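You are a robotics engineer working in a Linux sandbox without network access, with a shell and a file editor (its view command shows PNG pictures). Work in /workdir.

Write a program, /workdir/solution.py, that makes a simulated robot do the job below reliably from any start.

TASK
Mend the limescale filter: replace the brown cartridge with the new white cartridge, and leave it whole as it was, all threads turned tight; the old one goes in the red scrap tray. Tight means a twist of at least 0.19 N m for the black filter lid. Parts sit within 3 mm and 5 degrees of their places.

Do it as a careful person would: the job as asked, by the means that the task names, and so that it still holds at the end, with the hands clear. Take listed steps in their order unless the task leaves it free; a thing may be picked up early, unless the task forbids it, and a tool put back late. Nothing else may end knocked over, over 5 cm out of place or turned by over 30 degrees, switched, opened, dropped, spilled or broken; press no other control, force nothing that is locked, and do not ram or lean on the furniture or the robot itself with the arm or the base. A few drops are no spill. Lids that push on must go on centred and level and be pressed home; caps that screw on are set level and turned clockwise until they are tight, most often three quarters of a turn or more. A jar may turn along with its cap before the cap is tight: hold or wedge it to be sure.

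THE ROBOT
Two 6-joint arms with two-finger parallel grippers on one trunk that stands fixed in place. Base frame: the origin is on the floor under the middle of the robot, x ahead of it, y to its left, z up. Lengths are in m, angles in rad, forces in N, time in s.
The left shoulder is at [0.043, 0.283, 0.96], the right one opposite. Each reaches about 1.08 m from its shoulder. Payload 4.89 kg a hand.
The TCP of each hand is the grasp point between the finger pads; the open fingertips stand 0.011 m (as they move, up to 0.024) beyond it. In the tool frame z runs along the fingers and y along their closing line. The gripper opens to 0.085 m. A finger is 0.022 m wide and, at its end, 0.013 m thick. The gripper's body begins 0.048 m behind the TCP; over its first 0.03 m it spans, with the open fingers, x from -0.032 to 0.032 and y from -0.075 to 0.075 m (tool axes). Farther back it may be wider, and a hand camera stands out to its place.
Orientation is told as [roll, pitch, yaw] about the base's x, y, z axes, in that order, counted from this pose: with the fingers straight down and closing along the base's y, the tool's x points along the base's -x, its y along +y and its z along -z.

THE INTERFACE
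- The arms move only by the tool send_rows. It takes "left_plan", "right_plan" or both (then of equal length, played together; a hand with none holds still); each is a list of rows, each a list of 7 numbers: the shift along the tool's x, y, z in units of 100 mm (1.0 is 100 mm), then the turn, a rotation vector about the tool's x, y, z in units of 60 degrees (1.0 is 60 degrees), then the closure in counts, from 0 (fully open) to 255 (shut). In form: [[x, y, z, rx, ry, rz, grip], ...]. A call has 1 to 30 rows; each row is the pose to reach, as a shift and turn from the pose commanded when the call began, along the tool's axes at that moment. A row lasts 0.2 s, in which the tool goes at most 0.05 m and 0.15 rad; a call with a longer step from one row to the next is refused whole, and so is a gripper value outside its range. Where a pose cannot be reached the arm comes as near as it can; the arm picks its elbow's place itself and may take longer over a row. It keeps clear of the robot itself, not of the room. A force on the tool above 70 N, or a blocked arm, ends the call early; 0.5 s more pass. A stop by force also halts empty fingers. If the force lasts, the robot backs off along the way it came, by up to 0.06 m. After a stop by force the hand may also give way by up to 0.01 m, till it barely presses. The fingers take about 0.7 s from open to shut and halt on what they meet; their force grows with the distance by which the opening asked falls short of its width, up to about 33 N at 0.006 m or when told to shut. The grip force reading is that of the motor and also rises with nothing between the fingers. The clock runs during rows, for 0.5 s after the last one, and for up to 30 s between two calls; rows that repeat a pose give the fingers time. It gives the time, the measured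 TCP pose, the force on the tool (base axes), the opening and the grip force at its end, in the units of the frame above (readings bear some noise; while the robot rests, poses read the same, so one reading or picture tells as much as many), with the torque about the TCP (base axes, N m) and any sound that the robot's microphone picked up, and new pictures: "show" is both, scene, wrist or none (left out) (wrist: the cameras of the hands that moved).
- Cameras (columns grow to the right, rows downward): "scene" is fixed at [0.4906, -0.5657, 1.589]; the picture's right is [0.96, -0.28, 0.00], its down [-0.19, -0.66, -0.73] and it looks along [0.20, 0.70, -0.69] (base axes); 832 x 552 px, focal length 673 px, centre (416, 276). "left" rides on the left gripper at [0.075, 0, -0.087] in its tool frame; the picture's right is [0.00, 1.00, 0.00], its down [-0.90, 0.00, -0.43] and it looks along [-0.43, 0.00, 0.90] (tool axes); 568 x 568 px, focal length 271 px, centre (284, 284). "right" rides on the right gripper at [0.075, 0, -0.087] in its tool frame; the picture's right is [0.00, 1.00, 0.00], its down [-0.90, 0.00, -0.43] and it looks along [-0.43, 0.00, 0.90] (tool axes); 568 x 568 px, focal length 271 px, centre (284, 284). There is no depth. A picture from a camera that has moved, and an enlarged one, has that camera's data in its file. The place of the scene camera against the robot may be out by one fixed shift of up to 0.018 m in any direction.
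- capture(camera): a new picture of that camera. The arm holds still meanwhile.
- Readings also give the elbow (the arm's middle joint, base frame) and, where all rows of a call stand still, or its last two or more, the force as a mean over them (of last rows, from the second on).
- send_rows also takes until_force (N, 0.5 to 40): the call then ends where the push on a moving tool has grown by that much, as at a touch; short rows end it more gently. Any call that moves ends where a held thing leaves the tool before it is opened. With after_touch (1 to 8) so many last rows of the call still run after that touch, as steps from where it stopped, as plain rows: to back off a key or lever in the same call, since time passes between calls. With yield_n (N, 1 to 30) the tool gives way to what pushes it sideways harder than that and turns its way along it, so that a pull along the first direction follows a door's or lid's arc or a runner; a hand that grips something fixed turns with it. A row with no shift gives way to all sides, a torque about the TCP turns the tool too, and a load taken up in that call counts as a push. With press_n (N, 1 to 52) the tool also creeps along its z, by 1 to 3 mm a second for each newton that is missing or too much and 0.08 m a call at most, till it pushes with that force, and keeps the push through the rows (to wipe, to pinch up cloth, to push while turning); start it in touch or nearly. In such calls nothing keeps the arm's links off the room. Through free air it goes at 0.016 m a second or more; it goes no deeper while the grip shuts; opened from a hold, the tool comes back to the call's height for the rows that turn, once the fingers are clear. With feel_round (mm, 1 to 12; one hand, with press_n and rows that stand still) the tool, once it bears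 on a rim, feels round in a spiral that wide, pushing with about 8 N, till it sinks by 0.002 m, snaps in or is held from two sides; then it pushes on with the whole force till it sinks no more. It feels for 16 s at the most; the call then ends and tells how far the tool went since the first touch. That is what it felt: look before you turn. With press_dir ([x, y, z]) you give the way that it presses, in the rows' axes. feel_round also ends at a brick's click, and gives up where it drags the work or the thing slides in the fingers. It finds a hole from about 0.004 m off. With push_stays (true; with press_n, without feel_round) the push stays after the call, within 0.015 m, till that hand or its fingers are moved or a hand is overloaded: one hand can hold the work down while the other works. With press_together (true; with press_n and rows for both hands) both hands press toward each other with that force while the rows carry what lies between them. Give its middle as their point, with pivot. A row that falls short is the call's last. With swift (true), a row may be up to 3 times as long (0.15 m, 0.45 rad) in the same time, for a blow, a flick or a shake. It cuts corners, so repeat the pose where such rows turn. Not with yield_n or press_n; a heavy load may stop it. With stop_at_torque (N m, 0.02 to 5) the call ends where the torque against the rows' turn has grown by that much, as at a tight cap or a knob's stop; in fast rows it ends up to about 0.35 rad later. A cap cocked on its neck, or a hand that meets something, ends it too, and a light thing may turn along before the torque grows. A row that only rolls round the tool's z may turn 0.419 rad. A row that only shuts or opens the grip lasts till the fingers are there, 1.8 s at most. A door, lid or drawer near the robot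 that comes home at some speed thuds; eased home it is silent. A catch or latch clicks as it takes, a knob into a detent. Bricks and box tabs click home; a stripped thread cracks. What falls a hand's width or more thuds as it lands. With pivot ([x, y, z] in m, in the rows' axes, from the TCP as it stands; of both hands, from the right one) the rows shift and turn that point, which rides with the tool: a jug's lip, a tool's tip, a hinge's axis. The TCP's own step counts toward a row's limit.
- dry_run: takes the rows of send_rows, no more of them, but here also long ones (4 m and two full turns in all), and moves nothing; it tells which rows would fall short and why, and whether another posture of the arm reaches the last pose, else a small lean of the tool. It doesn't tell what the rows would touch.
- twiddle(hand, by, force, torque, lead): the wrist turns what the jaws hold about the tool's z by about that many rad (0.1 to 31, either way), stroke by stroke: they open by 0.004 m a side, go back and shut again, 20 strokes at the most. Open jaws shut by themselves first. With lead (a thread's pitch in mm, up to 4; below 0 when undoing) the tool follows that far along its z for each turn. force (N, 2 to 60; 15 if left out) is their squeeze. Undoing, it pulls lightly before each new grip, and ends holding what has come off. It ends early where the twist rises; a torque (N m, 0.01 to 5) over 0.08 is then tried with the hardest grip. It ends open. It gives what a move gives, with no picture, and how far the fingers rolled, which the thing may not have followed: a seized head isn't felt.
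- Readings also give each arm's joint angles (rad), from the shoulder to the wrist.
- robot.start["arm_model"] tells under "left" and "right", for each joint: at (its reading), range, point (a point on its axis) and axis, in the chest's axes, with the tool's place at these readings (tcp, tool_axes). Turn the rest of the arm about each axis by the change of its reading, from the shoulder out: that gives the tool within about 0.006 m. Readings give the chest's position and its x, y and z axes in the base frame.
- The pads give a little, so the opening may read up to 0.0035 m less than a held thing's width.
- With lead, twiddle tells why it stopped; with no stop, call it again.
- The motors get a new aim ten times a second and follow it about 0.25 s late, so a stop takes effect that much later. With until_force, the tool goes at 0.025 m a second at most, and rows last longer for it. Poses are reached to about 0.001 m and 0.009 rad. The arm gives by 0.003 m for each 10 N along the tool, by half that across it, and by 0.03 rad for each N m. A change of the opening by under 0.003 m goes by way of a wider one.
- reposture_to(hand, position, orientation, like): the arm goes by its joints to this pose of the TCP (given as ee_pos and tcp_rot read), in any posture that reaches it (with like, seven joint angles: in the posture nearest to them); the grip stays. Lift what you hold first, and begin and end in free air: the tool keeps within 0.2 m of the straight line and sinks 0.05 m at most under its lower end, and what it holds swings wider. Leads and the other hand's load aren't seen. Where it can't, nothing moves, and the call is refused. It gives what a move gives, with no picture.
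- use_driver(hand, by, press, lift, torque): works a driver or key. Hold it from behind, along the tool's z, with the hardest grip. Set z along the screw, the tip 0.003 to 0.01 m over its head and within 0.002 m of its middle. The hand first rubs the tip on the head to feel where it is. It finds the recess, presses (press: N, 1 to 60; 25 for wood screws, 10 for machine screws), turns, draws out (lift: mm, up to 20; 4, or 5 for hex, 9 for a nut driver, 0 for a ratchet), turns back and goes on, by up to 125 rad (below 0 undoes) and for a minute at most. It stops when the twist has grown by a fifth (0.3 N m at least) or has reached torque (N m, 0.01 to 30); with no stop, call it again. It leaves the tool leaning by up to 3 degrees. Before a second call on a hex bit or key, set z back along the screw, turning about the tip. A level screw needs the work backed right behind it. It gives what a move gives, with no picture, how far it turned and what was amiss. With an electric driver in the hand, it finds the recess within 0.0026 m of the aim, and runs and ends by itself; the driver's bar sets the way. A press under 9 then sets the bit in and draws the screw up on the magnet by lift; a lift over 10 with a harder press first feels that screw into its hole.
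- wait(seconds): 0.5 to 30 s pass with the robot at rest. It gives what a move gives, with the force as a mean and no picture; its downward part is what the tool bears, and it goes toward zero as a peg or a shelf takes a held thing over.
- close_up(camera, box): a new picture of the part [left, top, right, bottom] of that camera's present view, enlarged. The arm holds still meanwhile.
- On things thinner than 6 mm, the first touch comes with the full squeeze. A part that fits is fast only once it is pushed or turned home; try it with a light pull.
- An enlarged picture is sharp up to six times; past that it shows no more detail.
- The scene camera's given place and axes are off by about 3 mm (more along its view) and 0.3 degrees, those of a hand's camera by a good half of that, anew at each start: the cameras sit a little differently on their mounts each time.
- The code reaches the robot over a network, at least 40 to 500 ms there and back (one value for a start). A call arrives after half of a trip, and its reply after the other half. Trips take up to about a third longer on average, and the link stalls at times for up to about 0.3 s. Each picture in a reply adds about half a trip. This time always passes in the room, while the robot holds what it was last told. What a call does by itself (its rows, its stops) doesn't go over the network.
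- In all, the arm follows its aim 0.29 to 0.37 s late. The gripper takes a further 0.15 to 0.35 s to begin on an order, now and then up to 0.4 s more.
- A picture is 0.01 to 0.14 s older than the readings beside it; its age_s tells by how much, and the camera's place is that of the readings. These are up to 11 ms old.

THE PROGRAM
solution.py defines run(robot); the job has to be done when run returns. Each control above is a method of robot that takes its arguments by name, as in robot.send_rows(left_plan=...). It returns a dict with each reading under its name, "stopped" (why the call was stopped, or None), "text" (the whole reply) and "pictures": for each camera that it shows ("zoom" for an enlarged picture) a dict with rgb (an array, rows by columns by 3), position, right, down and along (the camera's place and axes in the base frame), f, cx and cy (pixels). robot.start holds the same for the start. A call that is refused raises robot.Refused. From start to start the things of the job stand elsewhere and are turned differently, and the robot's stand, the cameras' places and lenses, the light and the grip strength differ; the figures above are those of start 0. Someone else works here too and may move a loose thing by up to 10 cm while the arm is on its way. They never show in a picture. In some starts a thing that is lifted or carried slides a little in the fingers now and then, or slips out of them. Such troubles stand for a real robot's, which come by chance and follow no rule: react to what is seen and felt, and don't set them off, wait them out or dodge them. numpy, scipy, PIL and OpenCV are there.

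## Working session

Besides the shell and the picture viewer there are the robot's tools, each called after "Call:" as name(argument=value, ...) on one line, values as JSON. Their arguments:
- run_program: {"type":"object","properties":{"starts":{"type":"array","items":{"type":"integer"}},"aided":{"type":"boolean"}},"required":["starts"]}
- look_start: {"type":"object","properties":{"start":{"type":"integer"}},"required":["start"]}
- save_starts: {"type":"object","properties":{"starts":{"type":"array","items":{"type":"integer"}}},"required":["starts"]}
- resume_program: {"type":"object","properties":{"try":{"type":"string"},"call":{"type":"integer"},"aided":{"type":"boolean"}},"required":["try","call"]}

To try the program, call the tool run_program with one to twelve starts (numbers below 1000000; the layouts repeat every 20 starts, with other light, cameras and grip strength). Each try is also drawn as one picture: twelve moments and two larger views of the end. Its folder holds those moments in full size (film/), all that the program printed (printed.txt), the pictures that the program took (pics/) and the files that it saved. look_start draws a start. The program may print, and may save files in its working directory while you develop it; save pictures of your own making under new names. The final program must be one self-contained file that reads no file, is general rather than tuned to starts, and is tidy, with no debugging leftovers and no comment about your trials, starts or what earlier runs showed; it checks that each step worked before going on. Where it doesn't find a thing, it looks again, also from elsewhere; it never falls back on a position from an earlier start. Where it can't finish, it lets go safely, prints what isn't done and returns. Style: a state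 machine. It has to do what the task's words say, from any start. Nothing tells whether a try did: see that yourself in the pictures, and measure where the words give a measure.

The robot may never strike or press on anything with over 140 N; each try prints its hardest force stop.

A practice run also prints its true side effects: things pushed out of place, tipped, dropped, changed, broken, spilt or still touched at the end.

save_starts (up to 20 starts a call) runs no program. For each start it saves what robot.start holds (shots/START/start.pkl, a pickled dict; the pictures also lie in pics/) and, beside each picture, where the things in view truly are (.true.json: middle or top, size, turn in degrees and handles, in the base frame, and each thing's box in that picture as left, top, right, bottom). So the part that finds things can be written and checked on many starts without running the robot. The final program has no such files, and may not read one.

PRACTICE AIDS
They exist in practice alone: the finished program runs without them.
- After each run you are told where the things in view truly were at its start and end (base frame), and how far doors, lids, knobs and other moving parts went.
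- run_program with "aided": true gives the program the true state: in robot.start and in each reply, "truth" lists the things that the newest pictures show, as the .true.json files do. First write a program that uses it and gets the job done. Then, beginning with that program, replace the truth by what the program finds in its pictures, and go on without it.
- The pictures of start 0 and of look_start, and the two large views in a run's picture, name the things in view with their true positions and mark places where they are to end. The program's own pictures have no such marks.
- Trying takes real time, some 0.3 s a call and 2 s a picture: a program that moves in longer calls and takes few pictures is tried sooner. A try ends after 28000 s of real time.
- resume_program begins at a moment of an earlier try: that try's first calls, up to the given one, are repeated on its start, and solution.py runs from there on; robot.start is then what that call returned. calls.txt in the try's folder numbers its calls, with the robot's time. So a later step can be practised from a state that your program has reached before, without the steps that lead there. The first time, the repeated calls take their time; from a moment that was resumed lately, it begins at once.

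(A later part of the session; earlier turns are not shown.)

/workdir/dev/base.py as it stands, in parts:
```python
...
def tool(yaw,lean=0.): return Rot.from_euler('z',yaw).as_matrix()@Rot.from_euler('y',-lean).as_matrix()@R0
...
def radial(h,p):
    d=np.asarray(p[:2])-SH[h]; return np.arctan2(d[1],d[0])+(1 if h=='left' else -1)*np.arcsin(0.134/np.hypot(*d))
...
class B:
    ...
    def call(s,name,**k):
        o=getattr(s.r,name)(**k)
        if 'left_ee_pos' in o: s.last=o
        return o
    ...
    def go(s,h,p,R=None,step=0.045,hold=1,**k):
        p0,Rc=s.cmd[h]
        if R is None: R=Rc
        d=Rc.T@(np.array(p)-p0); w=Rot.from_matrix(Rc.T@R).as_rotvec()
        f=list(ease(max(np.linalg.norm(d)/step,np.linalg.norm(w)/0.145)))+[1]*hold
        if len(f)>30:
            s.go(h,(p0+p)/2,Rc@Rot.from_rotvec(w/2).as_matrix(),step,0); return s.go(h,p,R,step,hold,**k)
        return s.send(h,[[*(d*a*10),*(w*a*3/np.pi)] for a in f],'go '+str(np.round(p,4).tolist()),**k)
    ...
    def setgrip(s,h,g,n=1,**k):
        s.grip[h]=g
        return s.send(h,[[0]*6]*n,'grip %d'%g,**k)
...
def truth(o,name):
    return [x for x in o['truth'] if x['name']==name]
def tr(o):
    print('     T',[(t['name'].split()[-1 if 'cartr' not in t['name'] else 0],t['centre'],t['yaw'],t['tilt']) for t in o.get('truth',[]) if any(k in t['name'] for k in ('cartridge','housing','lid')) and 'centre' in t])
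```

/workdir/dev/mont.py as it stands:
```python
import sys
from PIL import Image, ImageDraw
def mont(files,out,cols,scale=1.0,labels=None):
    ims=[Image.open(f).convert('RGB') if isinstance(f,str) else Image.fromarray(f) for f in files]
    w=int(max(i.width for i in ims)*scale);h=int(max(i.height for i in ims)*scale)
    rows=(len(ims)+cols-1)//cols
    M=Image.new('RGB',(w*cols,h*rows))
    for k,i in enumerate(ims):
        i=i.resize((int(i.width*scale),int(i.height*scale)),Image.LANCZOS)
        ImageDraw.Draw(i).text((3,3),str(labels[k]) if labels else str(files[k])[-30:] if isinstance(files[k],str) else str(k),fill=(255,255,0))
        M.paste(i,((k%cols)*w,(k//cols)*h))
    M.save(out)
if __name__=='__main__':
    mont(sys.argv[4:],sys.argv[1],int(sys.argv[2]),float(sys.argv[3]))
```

```bash
cd /workdir; R=$(ls -d runs/* | tail -1); echo $R; cut -c1-300 $R/printed.txt
```

```text
runs/004_start0
l go [0.5, 0.42, 1.15] | t 2.3 rt 3 [0.5013, 0.4198, 1.1497] [0.001, 0.0, 0.0] F [0.2, 0.1, -0.1] M [0.02, 0.01, 0.02] w 0.0851 0.0 q4,7 [1.707, -0.309] stop None
r go [0.782, 0.0, 1.02] | t 5.5 rt 6 [0.7796, -0.0003, 1.0194] [-0.003, 0.0, 0.363] F [-0.1, -0.3, -0.8] M [-0.02, -0.03, 0.01] w 0.0851 0.0 q4,7 [0.583, 0.005] stop None
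r roll 2.62 | t 7.9 rt 9 [0.7811, 0.0001, 1.0197] [-0.002, -0.002, -2.257] F [0.2, 0.4, -0.4] M [0.03, -0.01, 0.02] w 0.0851 0.0 q4,7 [0.567, 2.621] stop None
r go [0.782, 0.0, 0.962] | t 9.5 rt 12 [0.7817, 0.0, 0.9609] [-0.002, 0.0, -2.253] F [0.0, 0.3, -0.1] M [0.02, -0.03, 0.0] w 0.0851 0.0 q4,7 [0.723, 2.62] stop None
r grip 255 | t 11.9 rt 16 [0.7817, -0.0001, 0.9612] [0.0, 0.0, -2.253] F [0.23, 0.15, 0.02] M [0.03, 0.01, 0.02] w 0.0537 32.7 q4,7 [0.723, 2.62] stop None
r roll -5.24 | t 16.1 rt 29 [0.782, 0.0001, 0.9633] [0.0, 0.0, 2.988] F [3.23, 0.21, -2.81] M [-0.03, 0.01, -0.03] w 0.0537 32.3 q4,7 [0.721, -2.623] stop None
     T [('housing', [0.782, 0.0, 0.887], -74.0, 0), ('white', [0.634, -0.209, 0.887], -177.0, 0), ('lid', [0.782, 0.0, 0.944], -134.0, 0)]
r grip 39 | t 18.4 rt 33 [0.782, 0.0001, 0.9633] [0.0, 0.0, 2.99] F [-0.18, 0.0, -0.1] M [0.01, 0.03, 0.02] w 0.0716 0.0 q4,7 [0.719, -2.625] stop None
r roll 5.24 | t 22.2 rt 37 [0.7815, 0.0001, 0.964] [-0.002, 0.0, -2.255] F [-0.3, -0.1, 0.2] M [0.01, 0.0, 0.03] w 0.0716 0.0 q4,7 [0.719, 2.62] stop None
r grip 255 | t 24.5 rt 40 [0.7818, -0.0001, 0.9643] [0.0, 0.002, -2.253] F [2.05, 0.0, 0.11] M [0.03, 0.02, -0.02] w 0.0536 32.7 q4,7 [0.721, 2.618] stop None
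r roll -5.24 | t 28.7 rt 52 [0.7818, -0.0, 0.9666] [0.0, 0.002, 2.988] F [2.28, 3.05, -2.73] M [-0.05, 0.02, 0.0] w 0.0536 32.8 q4,7 [0.717, -2.621] stop None
     T [('housing', [0.782, 0.0, 0.887], -74.0, 0), ('white', [0.634, -0.209, 0.887], -177.0, 0), ('lid', [0.782, 0.0, 0.946], 166.0, 0)]
r grip 39 | t 30.6 rt 56 [0.7819, -0.0, 0.9666] [0.0, 0.0, 2.989] F [0.03, 0.06, -0.02] M [0.02, -0.03, -0.01] w 0.0717 0.0 q4,7 [0.714, -2.623] stop None
r roll 5.24 | t 34.4 rt 61 [0.7811, -0.0009, 0.9664] [-0.003, 0.0, -2.253] F [1.0, -0.2, 0.2] M [-0.02, -0.03, -0.01] w 0.0721 0.1 q4,7 [0.717, 2.618] stop None
r grip 255 | t 36.7 rt 65 [0.7811, -0.0009, 0.9666] [-0.003, 0.0, -2.253] F [-0.07, -0.07, 0.03] M [-0.02, 0.04, 0.04] w 0.0536 32.8 q4,7 [0.717, 2.618] stop None
r roll -5.24 | t 40.9 rt 79 [0.7809, 0.0001, 0.9688] [-0.003, 0.0, 2.984] F [-0.78, -0.1, -0.73] M [0.02, 0.02, 0.01] w 0.0536 32.8 q4,7 [0.717, -2.62] stop None
     T [('housing', [0.782, 0.0, 0.887], -74.0, 0), ('white', [0.634, -0.209, 0.887], -177.0, 0), ('lid', [0.782, 0.0, 0.948], 106.0, 0)]
r go [0.782, -0.0, 0.9745] | t 43.4 rt 86 [0.7809, 0.0001, 0.9688] [-0.003, -0.002, 2.984] F [-3.67, -0.17, -13.31] M [0.05, -0.07, 0.0] w 0.0536 32.9 q4,7 [0.716, -2.62] stop None
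     T [('housing', [0.782, 0.0, 0.887], -74.0, 0), ('white', [0.634, -0.209, 0.887], -177.0, 0), ('lid', [0.782, 0.0, 0.948], 106.0, 0)]
r go [0.782, -0.0, 0.9695] | t 44.7 rt 89 [0.7809, 0.0001, 0.9688] [-0.003, -0.002, 2.986] F [-4.0, 0.2, -4.4] M [0.02, 0.03, 0.01] w 0.0536 32.4 q4,7 [0.714, -2.62] stop None
r grip 39 | t 47.1 rt 94 [0.7809, 0.0001, 0.9689] [-0.003, -0.002, 2.984] F [-0.12, -0.1, -0.18] M [0.0, 0.02, 0.0] w 0.0716 0.1 q4,7 [0.716, -2.62] stop None
r roll 5.24 | t 51.0 rt 97 [0.7813, 0.0005, 0.9696] [-0.004, -0.002, -2.253] F [-0.2, 0.7, -0.4] M [0.0, 0.0, -0.03] w 0.0721 0.1 q4,7 [0.703, 2.618] stop None
r grip 255 | t 53.2 rt 102 [0.7817, -0.0, 0.9699] [0.0, 0.0, -2.251] F [2.33, -0.27, 1.35] M [-0.02, 0.02, 0.03] w 0.0537 32.2 q4,7 [0.705, 2.616] stop None
r roll -5.24 | t 57.4 rt 115 [0.7821, 0.0003, 0.9712] [0.0, -0.004, 2.983] F [-0.26, -0.17, 0.15] M [0.04, 0.0, 0.02] w 0.0537 32.9 q4,7 [0.695, -2.618] stop None
     T [('housing', [0.782, 0.0, 0.887], -74.0, 0), ('white', [0.634, -0.209, 0.887], -177.0, 0), ('lid', [0.782, 0.0, 0.95], 46.0, 0)]
r go [0.782, -0.0, 0.977] | t 59.9 rt 121 [0.7814, 0.0003, 0.9768] [0.0, -0.004, 2.983] F [-0.1, 0.08, -0.53] M [-0.02, -0.02, -0.03] w 0.0537 32.5 q4,7 [0.686, -2.616] stop None
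     T [('housing', [0.782, 0.0, 0.887], -74.0, 0), ('white', [0.634, -0.209, 0.887], -177.0, 0), ('lid', [0.782, 0.0, 0.955], 46.0, 0)]
r go [0.782, 0.0, 1.02] | t 62.8 rt 125 [0.7818, 0.0016, 1.0196] [0.0, -0.004, 2.983] F [-0.3, -0.2, -0.6] M [-0.01, -0.02, 0.01] w 0.0537 32.6 q4,7 [0.555, -2.616] stop None
r roll 2.62 | t 65.3 rt 131 [0.7817, -0.0004, 1.0192] [0.002, 0.002, 0.363] F [0.6, 0.0, -1.5] M [-0.01, 0.01, 0.01] w 0.0537 32.2 q4,7 [0.567, 0.002] stop None
r go [0.74, -0.4, 1.02] | t 68.6 rt 137 [0.74, -0.3999, 1.0191] [-0.001, 0.004, -0.172] F [0.3, 0.7, -0.3] M [0.03, -0.03, 0.0] w 0.0537 32.1 q4,7 [1.332, 0.003] stop None
r go [0.74, -0.4, 0.9] | t 70.6 rt 140 [0.7383, -0.4001, 0.8992] [-0.001, 0.002, -0.172] F [-0.1, 0.3, 0.5] M [0.01, -0.04, -0.04] w 0.0537 32.6 q4,7 [1.515, 0.002] stop None
r go [0.74, -0.4, 0.87] | t 72.5 rt 145 [0.7394, -0.4004, 0.8865] [0.0, 0.002, -0.172] F [0.8, 0.8, 1.8] M [-0.02, -0.02, 0.02] w 0.0537 32.5 q4,7 [1.524, 0.002] stop stopped in row 6 (right hand): the force on the tool changed by as much as was asked; the commanded pose now lies on the row's line, 
     T [('housing', [0.782, 0.0, 0.887], -74.0, 0), ('white', [0.634, -0.209, 0.887], -177.0, 0), ('lid', [0.739, -0.4, 0.865], -134.0, 0)]
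r grip 0 | t 74.2 rt 148 [0.7394, -0.4004, 0.8865] [0.0, 0.002, -0.172] F [0.12, -0.06, 0.04] M [0.01, -0.01, 0.02] w 0.0849 0.1 q4,7 [1.524, 0.002] stop None
r go [0.74, -0.4, 1.0] | t 76.2 rt 153 [0.7387, -0.3994, 1.0] [0.0, 0.002, -0.172] F [0.4, 0.3, 0.3] M [-0.01, 0.0, 0.0] w 0.0849 0.1 q4,7 [1.37, 0.003] stop None
     T [('housing', [0.782, 0.0, 0.887], -74.0, 0), ('white', [0.634, -0.209, 0.887], -177.0, 0), ('lid', [0.739, -0.4, 0.865], -134.0, 0), ('brown', [0.782, 0.0, 0.912], -74.0, 0)]
r go [0.6, -0.4, 1.1] | t 78.7 rt 156 [0.6008, -0.3999, 1.0991] [-0.003, 0.0, 0.005] F [0.0, 0.1, 0.4] M [-0.02, -0.03, 0.03] w 0.0849 0.0 q4,7 [1.597, -0.216] stop None
l go [0.782, 0.0, 1.03] | t 82.5 rt 161 [0.7833, -0.0, 1.0289] [0.002, -0.346, -0.363] F [0.3, -0.6, -0.2] M [-0.01, -0.01, 0.0] w 0.0851 0.2 q4,7 [1.08, 0.003] stop None
l go [0.782, 0.0, 0.963] | t 84.2 rt 164 [0.7845, 0.0004, 0.9631] [0.002, -0.346, -0.363] F [0.1, 0.2, 0.1] M [-0.01, 0.01, 0.03] w 0.0851 0.0 q4,7 [1.178, 0.003] stop None
l grip 255 | t 86.9 rt 170 [0.7844, 0.0004, 0.9634] [0.002, -0.346, -0.363] F [0.07, 0.0, -0.11] M [0.01, 0.01, -0.01] w 0.041 32.9 q4,7 [1.178, 0.003] stop None
l go [0.782, 0.0, 1.05] | t 89.2 rt 175 [0.7834, -0.0004, 1.0493] [0.002, -0.346, -0.363] F [-0.4, 0.2, -0.4] M [0.02, -0.02, 0.0] w 0.041 32.5 q4,7 [1.042, 0.003] stop None
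     T [('housing', [0.782, 0.0, 0.887], -74.0, 0), ('white', [0.634, -0.209, 0.887], -177.0, 0), ('lid', [0.739, -0.4, 0.865], -134.0, 0), ('brown', [0.781, 0.0, 0.999], -74.0, 1)]
l go [0.781, 0.301, 1.05] | t 92.1 rt 183 [0.7821, 0.3015, 1.0509] [-0.002, -0.352, 0.023] F [0.2, -0.8, -1.4] M [-0.01, -0.01, -0.01] w 0.0404 31.9 q4,7 [1.45, 0.0] stop None
l go [0.781, 0.301, 0.96] | t 94.0 rt 187 [0.7815, 0.301, 0.9596] [-0.002, -0.352, 0.023] F [0.6, 0.7, -0.7] M [-0.01, 0.0, 0.01] w 0.0404 32.3 q4,7 [1.583, 0.0] stop None
l go [0.781, 0.301, 0.93] | t 96.1 rt 192 [0.7819, 0.3011, 0.9426] [0.0, -0.352, 0.023] F [-0.1, -0.3, 1.2] M [0.02, -0.01, 0.02] w 0.0404 32.6 q4,7 [1.6, 0.0] stop stopped in row 7 (left hand): the force on the tool changed by as much as was asked; the commanded pose now lies on the row's line, as 
     T [('housing', [0.782, 0.0, 0.887], -74.0, 0), ('white', [0.634, -0.209, 0.887], -177.0, 0), ('lid', [0.739, -0.4, 0.865], -134.0, 0), ('brown', [0.78, 0.301, 0.892], -48.0, 1)]
l grip 0 | t 98.2 rt 195 [0.7825, 0.3014, 0.9426] [-0.002, -0.35, 0.023] F [0.07, -0.08, -0.12] M [-0.01, 0.03, 0.0] w 0.0848 0.0 q4,7 [1.597, 0.0] stop None
l go [0.781, 0.301, 1.05] | t 100.0 rt 199 [0.7824, 0.2996, 1.0482] [-0.002, -0.35, 0.023] F [-0.8, -0.5, 0.4] M [0.03, 0.01, 0.01] w 0.0848 0.1 q4,7 [1.452, 0.003] stop None
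     T [('housing', [0.782, 0.0, 0.887], -74.0, 0), ('white', [0.634, -0.209, 0.887], -177.0, 0), ('lid', [0.739, -0.4, 0.865], -134.0, 0), ('brown', [0.78, 0.301, 0.891], -49.0, 0)]
l go [0.5, 0.42, 1.15] | t 103.0 rt 202 [0.5019, 0.4194, 1.1488] [-0.002, 0.002, 0.0] F [0.2, -0.4, -0.4] M [0.01, 0.02, -0.01] w 0.0848 0.0 q4,7 [1.705, -0.307] stop None
r go [0.782, 0.0, 1.02] | t 106.4 rt 206 [0.7804, 0.0014, 1.0181] [0.002, 0.004, 0.37] F [0.9, 0.2, 0.9] M [0.0, -0.02, 0.02] w 0.0849 0.2 q4,7 [0.565, -0.003] stop None
     T [('housing', [0.782, 0.0, 0.887], -74.0, 0), ('white', [0.634, -0.209, 0.887], -177.0, 0), ('brown', [0.78, 0.301, 0.891], -49.0, 0)]
r go [0.634, -0.209, 1.02] | t 109.5 rt 212 [0.6326, -0.2093, 1.019] [0.0, 0.005, 0.14] F [0.5, 0.2, 0.9] M [-0.01, -0.01, 0.03] w 0.0849 0.1 q4,7 [1.562, -0.009] stop None
     T [('housing', [0.782, 0.0, 0.887], -74.0, 0), ('white', [0.634, -0.209, 0.887], -177.0, 0), ('lid', [0.739, -0.4, 0.865], -134.0, 0), ('brown', [0.78, 0.301, 0.891], -49.0, 0)]
r go [0.634, -0.209, 0.9375] | t 111.5 rt 214 [0.6335, -0.2089, 0.9362] [0.0, 0.005, 0.14] F [0.2, -0.3, 0.4] M [0.01, -0.01, 0.03] w 0.0849 0.1 q4,7 [1.688, -0.009] stop None
r grip 255 | t 114.0 rt 218 [0.6335, -0.2089, 0.9363] [0.0, 0.005, 0.14] F [-0.16, 0.1, 0.09] M [0.02, 0.01, -0.01] w 0.0404 32.6 q4,7 [1.688, -0.009] stop None
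r go [0.634, -0.209, 1.045] | t 116.5 rt 222 [0.6339, -0.2094, 1.0433] [0.0, 0.005, 0.14] F [0.2, 0.1, -0.9] M [-0.03, 0.04, 0.0] w 0.0404 32.4 q4,7 [1.511, -0.009] stop None
     T [('housing', [0.782, 0.0, 0.887], -74.0, 0), ('white', [0.635, -0.209, 0.995], -177.0, 0), ('lid', [0.739, -0.4, 0.865], -134.0, 0), ('brown', [0.78, 0.301, 0.891], -49.0, 0)]
r go [0.782, 0.0, 1.045] | t 119.2 rt 228 [0.7798, 0.0022, 1.0426] [-0.002, 0.004, 0.367] F [0.2, 0.3, -0.4] M [-0.02, 0.0, 0.01] w 0.0404 32.3 q4,7 [0.476, 0.003] stop None
     T [('housing', [0.782, 0.0, 0.887], -74.0, 0), ('white', [0.781, 0.002, 0.994], -164.0, 0), ('brown', [0.78, 0.301, 0.891], -49.0, 0)]
r go [0.782, 0.0, 0.95] | t 124.0 rt 238 [0.7805, 0.0001, 0.9614] [-0.002, 0.002, 0.367] F [-1.0, 0.7, 0.5] M [0.02, -0.03, 0.0] w 0.0404 33.0 q4,7 [0.728, 0.002] stop stopped in row 20 (right hand): the force on the tool changed by as much as was asked; the commanded pose now lies on the row's line
     T [('housing', [0.782, 0.0, 0.887], -74.0, 0), ('white', [0.781, 0.0, 0.913], -164.0, 0), ('brown', [0.78, 0.301, 0.891], -49.0, 0)]
r grip 0 | t 126.1 rt 241 [0.7805, -0.0, 0.9614] [-0.002, 0.002, 0.374] F [0.14, 0.25, 0.21] M [-0.03, 0.04, 0.03] w 0.0854 0.2 q4,7 [0.728, -0.005] stop None
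r go [0.782, 0.0, 1.02] | t 127.7 rt 244 [0.7817, 0.0001, 1.0199] [-0.002, 0.002, 0.374] F [0.1, 0.0, 0.3] M [0.02, -0.02, 0.03] w 0.0854 0.2 q4,7 [0.559, -0.005] stop None
     T [('housing', [0.782, 0.0, 0.887], -74.0, 0), ('white', [0.781, 0.0, 0.912], -164.0, 0), ('brown', [0.78, 0.301, 0.891], -49.0, 0)]
r go [0.74, -0.4, 1.0] | t 131.0 rt 248 [0.7415, -0.4, 0.9994] [0.002, 0.0, -0.166] F [-0.5, -0.1, 0.1] M [-0.01, -0.04, 0.0] w 0.0854 0.0 q4,7 [1.365, -0.003] stop None
     T [('housing', [0.782, 0.0, 0.887], -74.0, 0), ('white', [0.781, 0.0, 0.912], -164.0, 0), ('lid', [0.739, -0.4, 0.865], -134.0, 0), ('brown', [0.78, 0.301, 0.891], -49.0, 0)]
r go [0.739, -0.4, 0.887] | t 133.1 rt 250 [0.7406, -0.3984, 0.8862] [0.002, 0.0, -0.166] F [0.0, 0.0, -0.6] M [-0.02, 0.0, 0.01] w 0.0854 0.2 q4,7 [1.522, -0.002] stop None
r grip 255 | t 135.3 rt 253 [0.7406, -0.3985, 0.8864] [0.002, 0.0, -0.166] F [0.16, 0.13, 0.01] M [0.02, 0.02, -0.02] w 0.0535 32.2 q4,7 [1.524, -0.002] stop None
     T [('housing', [0.782, 0.0, 0.887], -74.0, 0), ('white', [0.781, 0.0, 0.912], -164.0, 0), ('lid', [0.739, -0.398, 0.865], -134.0, 0), ('brown', [0.78, 0.301, 0.891], -49.0, 0)]
r go [0.739, -0.4, 1.02] | t 137.4 rt 256 [0.7415, -0.3998, 1.0203] [0.002, 0.0, -0.166] F [-0.3, 0.2, -0.3] M [0.0, -0.02, 0.01] w 0.0535 32.6 q4,7 [1.328, -0.003] stop None
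r go [0.782, 0.0, 1.02] | t 140.7 rt 261 [0.7808, -0.0007, 1.0199] [0.003, -0.003, 0.37] F [0.6, 0.7, -0.3] M [-0.02, -0.02, -0.02] w 0.0535 32.4 q4,7 [0.583, -0.005] stop None
     T [('housing', [0.782, 0.0, 0.887], -74.0, 0), ('white', [0.781, 0.0, 0.912], -164.0, 0), ('lid', [0.78, -0.001, 0.998], -104.0, 0), ('brown', [0.78, 0.301, 0.891], -49.0, 0)]
r roll -2.62 | t 143.2 rt 265 [0.7816, 0.0001, 1.0198] [0.002, -0.002, 2.99] F [0.7, 0.3, -0.5] M [-0.05, 0.0, -0.01] w 0.0535 32.5 q4,7 [0.562, -2.623] stop None
r go [0.782, 0.0, 0.95] | t 146.4 rt 270 [0.7811, 0.0001, 0.9711] [0.001, -0.002, 2.988] F [-0.3, 0.2, 1.8] M [-0.04, 0.04, 0.0] w 0.0535 32.9 q4,7 [0.7, -2.621] stop stopped in row 13 (right hand): the force on the tool changed by as much as was asked; the commanded pose now lies on the row's line,
     T [('housing', [0.782, 0.0, 0.887], -74.0, 0), ('white', [0.781, 0.0, 0.912], -164.0, 0), ('lid', [0.782, 0.0, 0.95], 46.0, 0), ('brown', [0.78, 0.301, 0.891], -49.0, 0)]
r roll 5.24 | t 150.7 rt 280 [0.7813, -0.0005, 0.9692] [0.002, -0.003, -2.248] F [-1.55, -2.91, 2.38] M [0.03, -0.03, 0.0] w 0.0535 32.4 q4,7 [0.707, 2.615] stop None
     T [('housing', [0.782, 0.0, 0.887], -74.0, 0), ('white', [0.781, 0.0, 0.912], -164.0, 0), ('lid', [0.782, 0.0, 0.948], 106.0, 0), ('brown', [0.78, 0.301, 0.891], -49.0, 0)]
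r grip 39 | t 152.9 rt 283 [0.7813, -0.0005, 0.9692] [0.002, -0.002, -2.25] F [0.36, -0.1, 0.26] M [-0.01, 0.0, -0.01] w 0.0719 0.0 q4,7 [0.709, 2.616] stop None
r roll -5.24 | t 156.7 rt 287 [0.7818, 0.0005, 0.9678] [-0.002, -0.004, 2.988] F [-0.5, 0.2, 0.1] M [-0.01, 0.0, -0.02] w 0.0719 0.1 q4,7 [0.705, -2.623] stop None
r grip 255 | t 158.9 rt 289 [0.7818, 0.0, 0.9682] [0.0, -0.004, 2.986] F [-0.14, -0.36, 0.11] M [0.02, -0.02, -0.01] w 0.0535 32.6 q4,7 [0.703, -2.621] stop None
r roll 5.24 | t 163.2 rt 301 [0.7819, 0.0, 0.966] [0.0, -0.001, -2.248] F [3.93, 0.19, 2.37] M [0.01, 0.05, 0.01] w 0.0535 32.2 q4,7 [0.71, 2.615] stop None
     T [('housing', [0.782, 0.0, 0.887], -74.0, 0), ('white', [0.781, 0.0, 0.912], -164.0, 0), ('lid', [0.782, 0.0, 0.946], 166.0, 0), ('brown', [0.78, 0.301, 0.891], -49.0, 0)]
r grip 39 | t 165.1 rt 304 [0.7819, 0.0, 0.966] [0.0, -0.004, -2.252] F [0.12, 0.08, 0.3] M [-0.01, 0.0, 0.01] w 0.0715 0.0 q4,7 [0.71, 2.616] stop None
r roll -5.24 | t 168.9 rt 307 [0.7814, 0.0006, 0.9649] [0.002, -0.002, 2.99] F [-0.5, 0.2, -0.1] M [0.02, 0.04, 0.0] w 0.0715 0.0 q4,7 [0.712, -2.623] stop None
r grip 255 | t 171.1 rt 310 [0.7815, 0.0002, 0.9652] [0.004, -0.002, 2.988] F [-0.94, -1.93, 0.42] M [0.03, -0.02, 0.02] w 0.0536 32.2 q4,7 [0.71, -2.621] stop None
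r roll 5.24 | t 175.3 rt 319 [0.7815, -0.0003, 0.963] [0.005, -0.003, -2.248] F [-1.37, -2.97, 2.17] M [0.0, 0.0, 0.07] w 0.0536 32.5 q4,7 [0.721, 2.615] stop None
     T [('housing', [0.782, 0.0, 0.887], -74.0, 0), ('white', [0.781, 0.0, 0.912], -164.0, 0), ('lid', [0.782, 0.0, 0.943], -134.0, 0), ('brown', [0.78, 0.301, 0.891], -49.0, 0)]
r grip 39 | t 176.8 rt 320 [0.7817, 0.0004, 0.962] [0.002, 0.005, -2.248] F [-0.23, -0.59, 0.45] M [0.03, -0.01, 0.02] w 0.072 0.0 q4,7 [0.73, 2.615] stop None
r roll -5.24 | t 180.6 rt 324 [0.7814, 0.0006, 0.963] [0.001, 0.002, 2.994] F [0.2, -0.7, 0.2] M [0.0, 0.0, 0.0] w 0.072 0.0 q4,7 [0.723, -2.625] stop None
r grip 255 | t 182.9 rt 328 [0.7813, 0.0002, 0.963] [0.003, 0.002, 2.994] F [-0.09, -0.16, 0.27] M [-0.03, 0.0, -0.01] w 0.0536 33.1 q4,7 [0.723, -2.625] stop None
r roll 5.24 | t 186.9 rt 337 [0.7827, -0.0001, 0.9617] [0.003, 0.0, 0.084] F [0.2, 1.6, 0.3] M [0.0, 0.02, -0.22] w 0.0536 32.2 q4,7 [0.719, 0.279] stop stopped in row 17 (right hand): the torque grew by the amount asked; the commanded pose is now the measured one
     T [('housing', [0.782, 0.0, 0.887], -74.0, 0), ('white', [0.781, 0.0, 0.912], -164.0, 0), ('lid', [0.782, 0.0, 0.942], 59.0, 0), ('brown', [0.78, 0.301, 0.891], -49.0, 0)]
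r roll 0.03 | t 188.4 rt 340 [0.7827, -0.0001, 0.9617] [0.004, 0.0, 0.075] F [0.0, 0.02, -0.16] M [-0.03, -0.01, 0.24] w 0.0536 32.2 q4,7 [0.719, 0.29] stop None
     T [('housing', [0.782, 0.0, 0.887], -74.0, 0), ('white', [0.781, 0.0, 0.912], -164.0, 0), ('lid', [0.782, 0.0, 0.942], 59.0, 0), ('brown', [0.78, 0.301, 0.891], -49.0, 0)]
r roll 0.03 | t 189.9 rt 343 [0.7827, -0.0001, 0.9617] [0.004, 0.0, 0.045] F [0.26, 0.14, -0.1] M [0.0, 0.01, 0.23] w 0.0536 33.0 q4,7 [0.719, 0.318] stop None
     T [('housing', [0.782, 0.0, 0.887], -74.0, 0), ('white', [0.781, 0.0, 0.912], -164.0, 0), ('lid', [0.782, 0.0, 0.942], 57.0, 0), ('brown', [0.78, 0.301, 0.891], -49.0, 0)]
r roll 0.03 | t 191.3 rt 346 [0.7827, -0.0001, 0.9617] [0.003, 0.0, 0.018] F [0.37, 0.11, 0.07] M [-0.02, -0.02, 0.27] w 0.0536 32.2 q4,7 [0.719, 0.347] stop None
     T [('housing', [0.782, 0.0, 0.887], -74.0, 0), ('white', [0.781, 0.0, 0.912], -164.0, 0), ('lid', [0.782, 0.0, 0.942], 55.0, 0), ('brown', [0.78, 0.301, 0.891], -49.0, 0)]
r roll 0.03 | t 192.8 rt 351 [0.7827, -0.0002, 0.9617] [0.003, 0.0, -0.009] F [0.16, -0.24, 0.0] M [0.0, -0.03, 0.31] w 0.0536 32.6 q4,7 [0.719, 0.374] stop None
     T [('housing', [0.782, 0.0, 0.887], -74.0, 0), ('white', [0.781, 0.0, 0.912], -164.0, 0), ('lid', [0.782, 0.0, 0.942], 54.0, 0), ('brown', [0.78, 0.301, 0.891], -49.0, 0)]
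r roll 0.03 | t 194.2 rt 354 [0.7827, -0.0002, 0.9616] [0.004, 0.0, -0.039] F [-0.08, -0.67, 0.13] M [0.03, -0.01, 0.32] w 0.0536 32.9 q4,7 [0.719, 0.403] stop None
     T [('housing', [0.782, 0.0, 0.887], -74.0, 0), ('white', [0.781, 0.0, 0.912], -164.0, 0), ('lid', [0.782, 0.0, 0.942], 52.0, 0), ('brown', [0.78, 0.301, 0.891], -49.0, 0)]
r roll 0.03 | t 195.7 rt 357 [0.7827, -0.0002, 0.9616] [0.002, 0.0, -0.073] F [-1.48, -1.99, 0.05] M [0.03, 0.0, 0.36] w 0.0536 32.7 q4,7 [0.719, 0.438] stop None
     T [('housing', [0.782, 0.0, 0.887], -74.0, 0), ('white', [0.781, 0.0, 0.912], -164.0, 0), ('lid', [0.782, 0.0, 0.942], 50.0, 0), ('brown', [0.78, 0.301, 0.891], -49.0, 0)]
r roll 0.03 | t 197.1 rt 361 [0.7826, -0.0002, 0.9616] [0.003, 0.0, -0.099] F [2.68, -0.57, 0.45] M [-0.01, -0.01, 0.34] w 0.0536 33.1 q4,7 [0.721, 0.464] stop None
     T [('housing', [0.782, 0.0, 0.887], -74.0, 0), ('white', [0.781, 0.0, 0.912], -164.0, 0), ('lid', [0.782, 0.0, 0.942], 49.0, 0), ('brown', [0.78, 0.301, 0.891], -49.0, 0)]
r roll 0.03 | t 198.6 rt 364 [0.7826, -0.0003, 0.9616] [0.004, 0.0, -0.133] F [0.02, -0.33, 0.17] M [0.01, -0.02, 0.34] w 0.0536 32.2 q4,7 [0.721, 0.497] stop None
     T [('housing', [0.782, 0.0, 0.887], -74.0, 0), ('white', [0.781, 0.0, 0.912], -164.0, 0), ('lid', [0.782, 0.0, 0.942], 47.0, 0), ('brown', [0.78, 0.301, 0.891], -49.0, 0)]
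r roll 0.03 | t 200.0 rt 367 [0.7826, -0.0003, 0.9616] [0.004, 0.0, -0.157] F [3.33, -0.26, 0.23] M [0.02, 0.0, 0.35] w 0.0536 32.6 q4,7 [0.723, 0.522] stop None
     T [('housing', [0.782, 0.0, 0.887], -74.0, 0), ('white', [0.781, 0.0, 0.912], -164.0, 0), ('lid', [0.782, 0.0, 0.942], 45.0, 0), ('brown', [0.78, 0.301, 0.891], -49.0, 0)]
r roll 0.03 | t 201.4 rt 372 [0.7824, -0.0002, 0.9616] [0.002, -0.002, -0.175] F [2.95, -0.18, 0.08] M [-0.05, -0.02, 0.87] w 0.0536 32.5 q4,7 [0.726, 0.539] stop None
     T [('housing', [0.782, 0.0, 0.887], -74.0, 0), ('white', [0.781, 0.0, 0.912], -164.0, 0), ('lid', [0.782, 0.0, 0.942], 45.0, 0), ('brown', [0.78, 0.301, 0.891], -49.0, 0)]
r grip 0 | t 203.2 rt 375 [0.7814, 0.0002, 0.9617] [0.003, -0.002, -0.201] F [1.09, -0.21, -0.28] M [0.04, 0.03, -0.03] w 0.0847 0.0 q4,7 [0.73, 0.567] stop None
r go [0.782, 0.0, 1.02] | t 204.8 rt 380 [0.7818, 0.001, 1.0199] [0.003, -0.002, -0.201] F [0.3, -1.3, -0.2] M [0.04, 0.0, -0.02] w 0.0847 0.0 q4,7 [0.567, 0.567] stop None
     T [('housing', [0.782, 0.0, 0.887], -74.0, 0), ('lid', [0.782, 0.0, 0.942], 45.0, 0), ('brown', [0.78, 0.301, 0.891], -49.0, 0)]
```

```bash
cd /workdir; P=runs/004_start0/pics; ls $P/*.png | xargs -n1 basename | tr '\n' ' '; python3 dev/mont.py view/a.png 5 0.7 $(ls $P/*_{left,right,zoom}.png | sort | sed -n '10,34p')
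```

```text
000_left.png 000_right.png 000_scene.png 005_right.png 008_right.png 014_right.png 020_right.png 021_right.png 028_right.png 030_right.png 033_right.png 037_right.png 040_right.png 040_scene.png 042_left.png 044_left.png 045_left.png 046_left.png 048_left.png 050_left.png 053_left.png 053_scene.png 055_right.png 057_zoom.png 058_right.png 059_right.png 060_right.png 062_right.png 063_right.png 064_right.png 067_right.png 068_right.png 071_right.png 073_right.png 076_right.png 077_right.png 083_right.png 088_right.png 093_right.png 094_right.png 098_right.png 101_right.png 104_right.png 107_right.png 107_scene.png 
```

View /workdir/view/a.png

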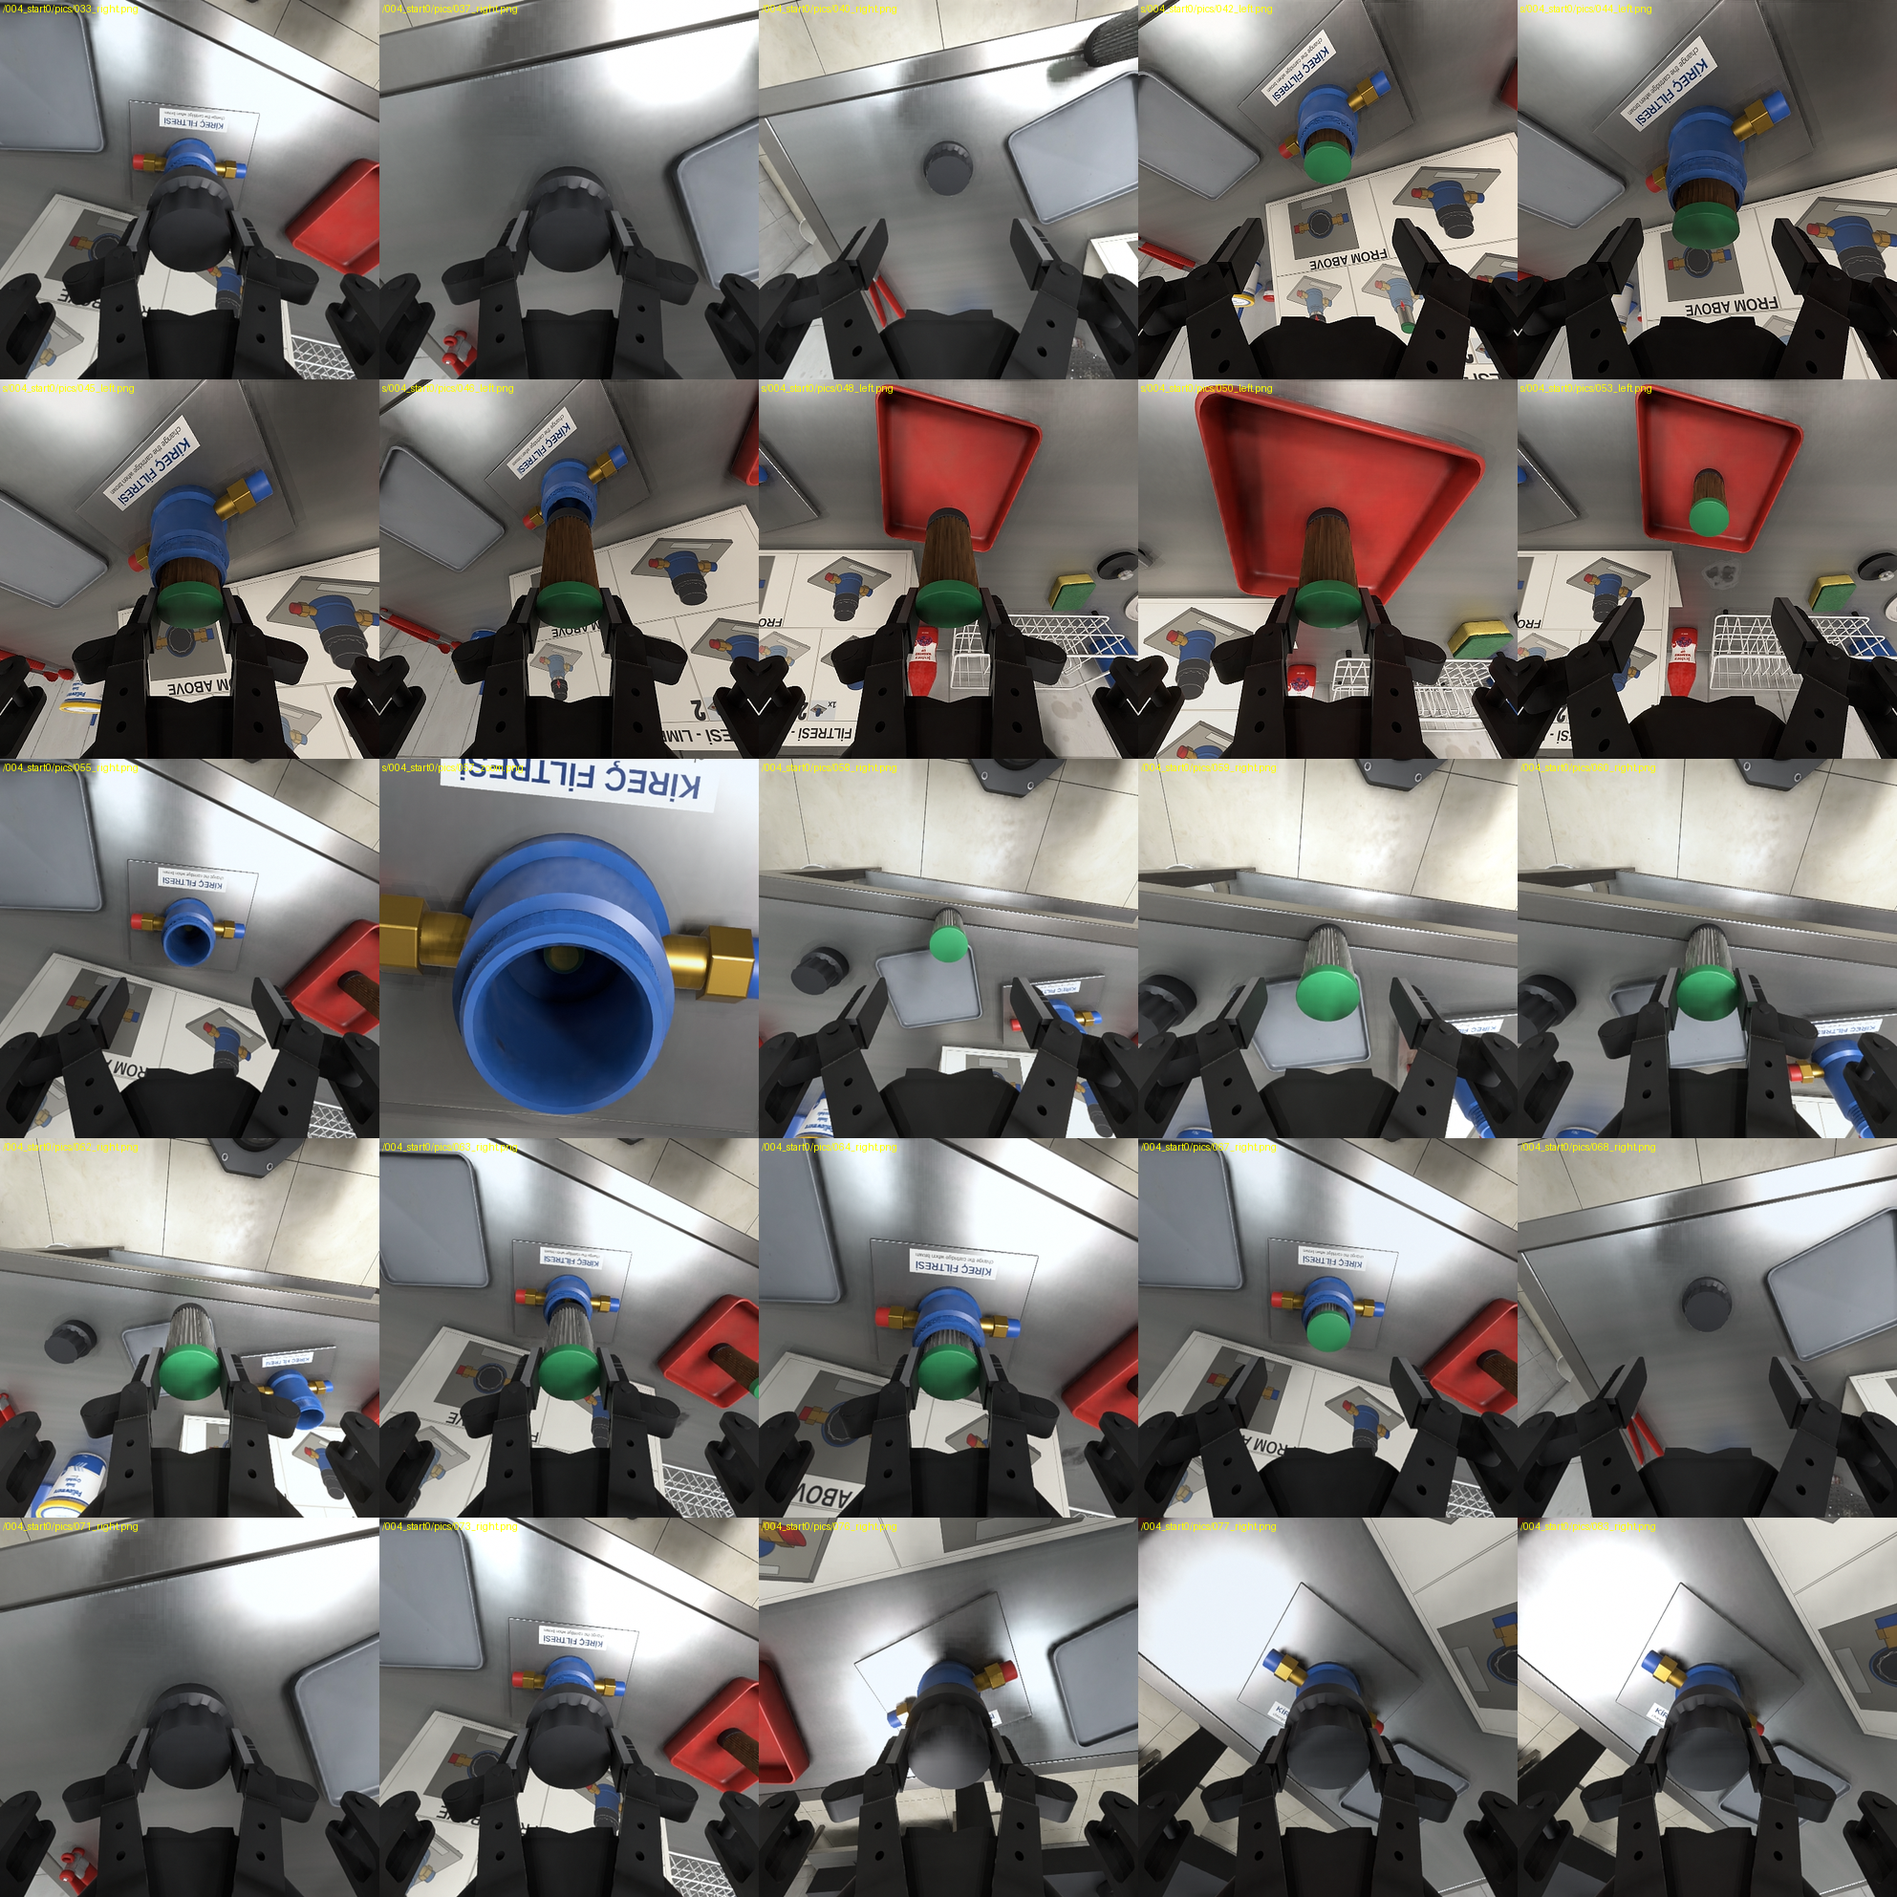

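```bash
cd /workdir; cat > dev/e4.py <<'E'
def run(robot):
    b=B(robot); log=[]
    def T(o):
        tr(o); log.append((o.get('time_s'),o['truth'],{c:p['position'] for c,p in o['pictures'].items()})); pickle.dump(log,open('truth.pkl','wb')); return o
    T(robot.start)
    T(b.go('left',[0.62,0.20,1.17],tool(0,0.2),show='wrist'))
    o=T(b.go('right',[0.62,-0.24,1.17],tool(0,0.2),show='wrist'))
    H=np.array(truth(o,'black filter lid')[0]['centre'][:2]); W=np.array(truth(o,'white cartridge')[0]['centre'])
    h='right'
    for k in range(2):
        R=tool(radial(h,W),0.0)
        o=T(b.go(h,[*W[:2],1.02],R,show='wrist'))
        W2=np.array(truth(o,'white cartridge')[0]['centre'])
        if np.linalg.norm(W2-W)<0.003: break
        print('MOVED',W,W2); W=W2
    o=T(b.go(h,[*W[:2],W[2]+0.0475+0.002],R,show='wrist'))
    b.setgrip(h,255)
    pts=[[*W[:2],1.045],[0.72,-0.42,1.045],[0.72,-0.15,1.045],[0.72,-0.42,1.045],[*W[:2],1.045],[*W[:2],0.96]]
    for i,p in enumerate(pts):
        o=T(b.go(h,p,show='wrist' ))
        if o['stopped']:
            b.call('wait',seconds=1.5); b.setgrip(h,0); T(b.go(h,[0.62,-0.24,1.17],tool(0,0.2),show='both')); return
    o=T(b.go(h,[*W[:2],0.93],step=0.004,until_force=4,show='wrist'))
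    b.setgrip(h,0); T(b.go(h,[*W[:2],1.05],show='wrist'))
E
cat dev/base.py dev/e4.py > solution.py
```

```text
(no output)
```

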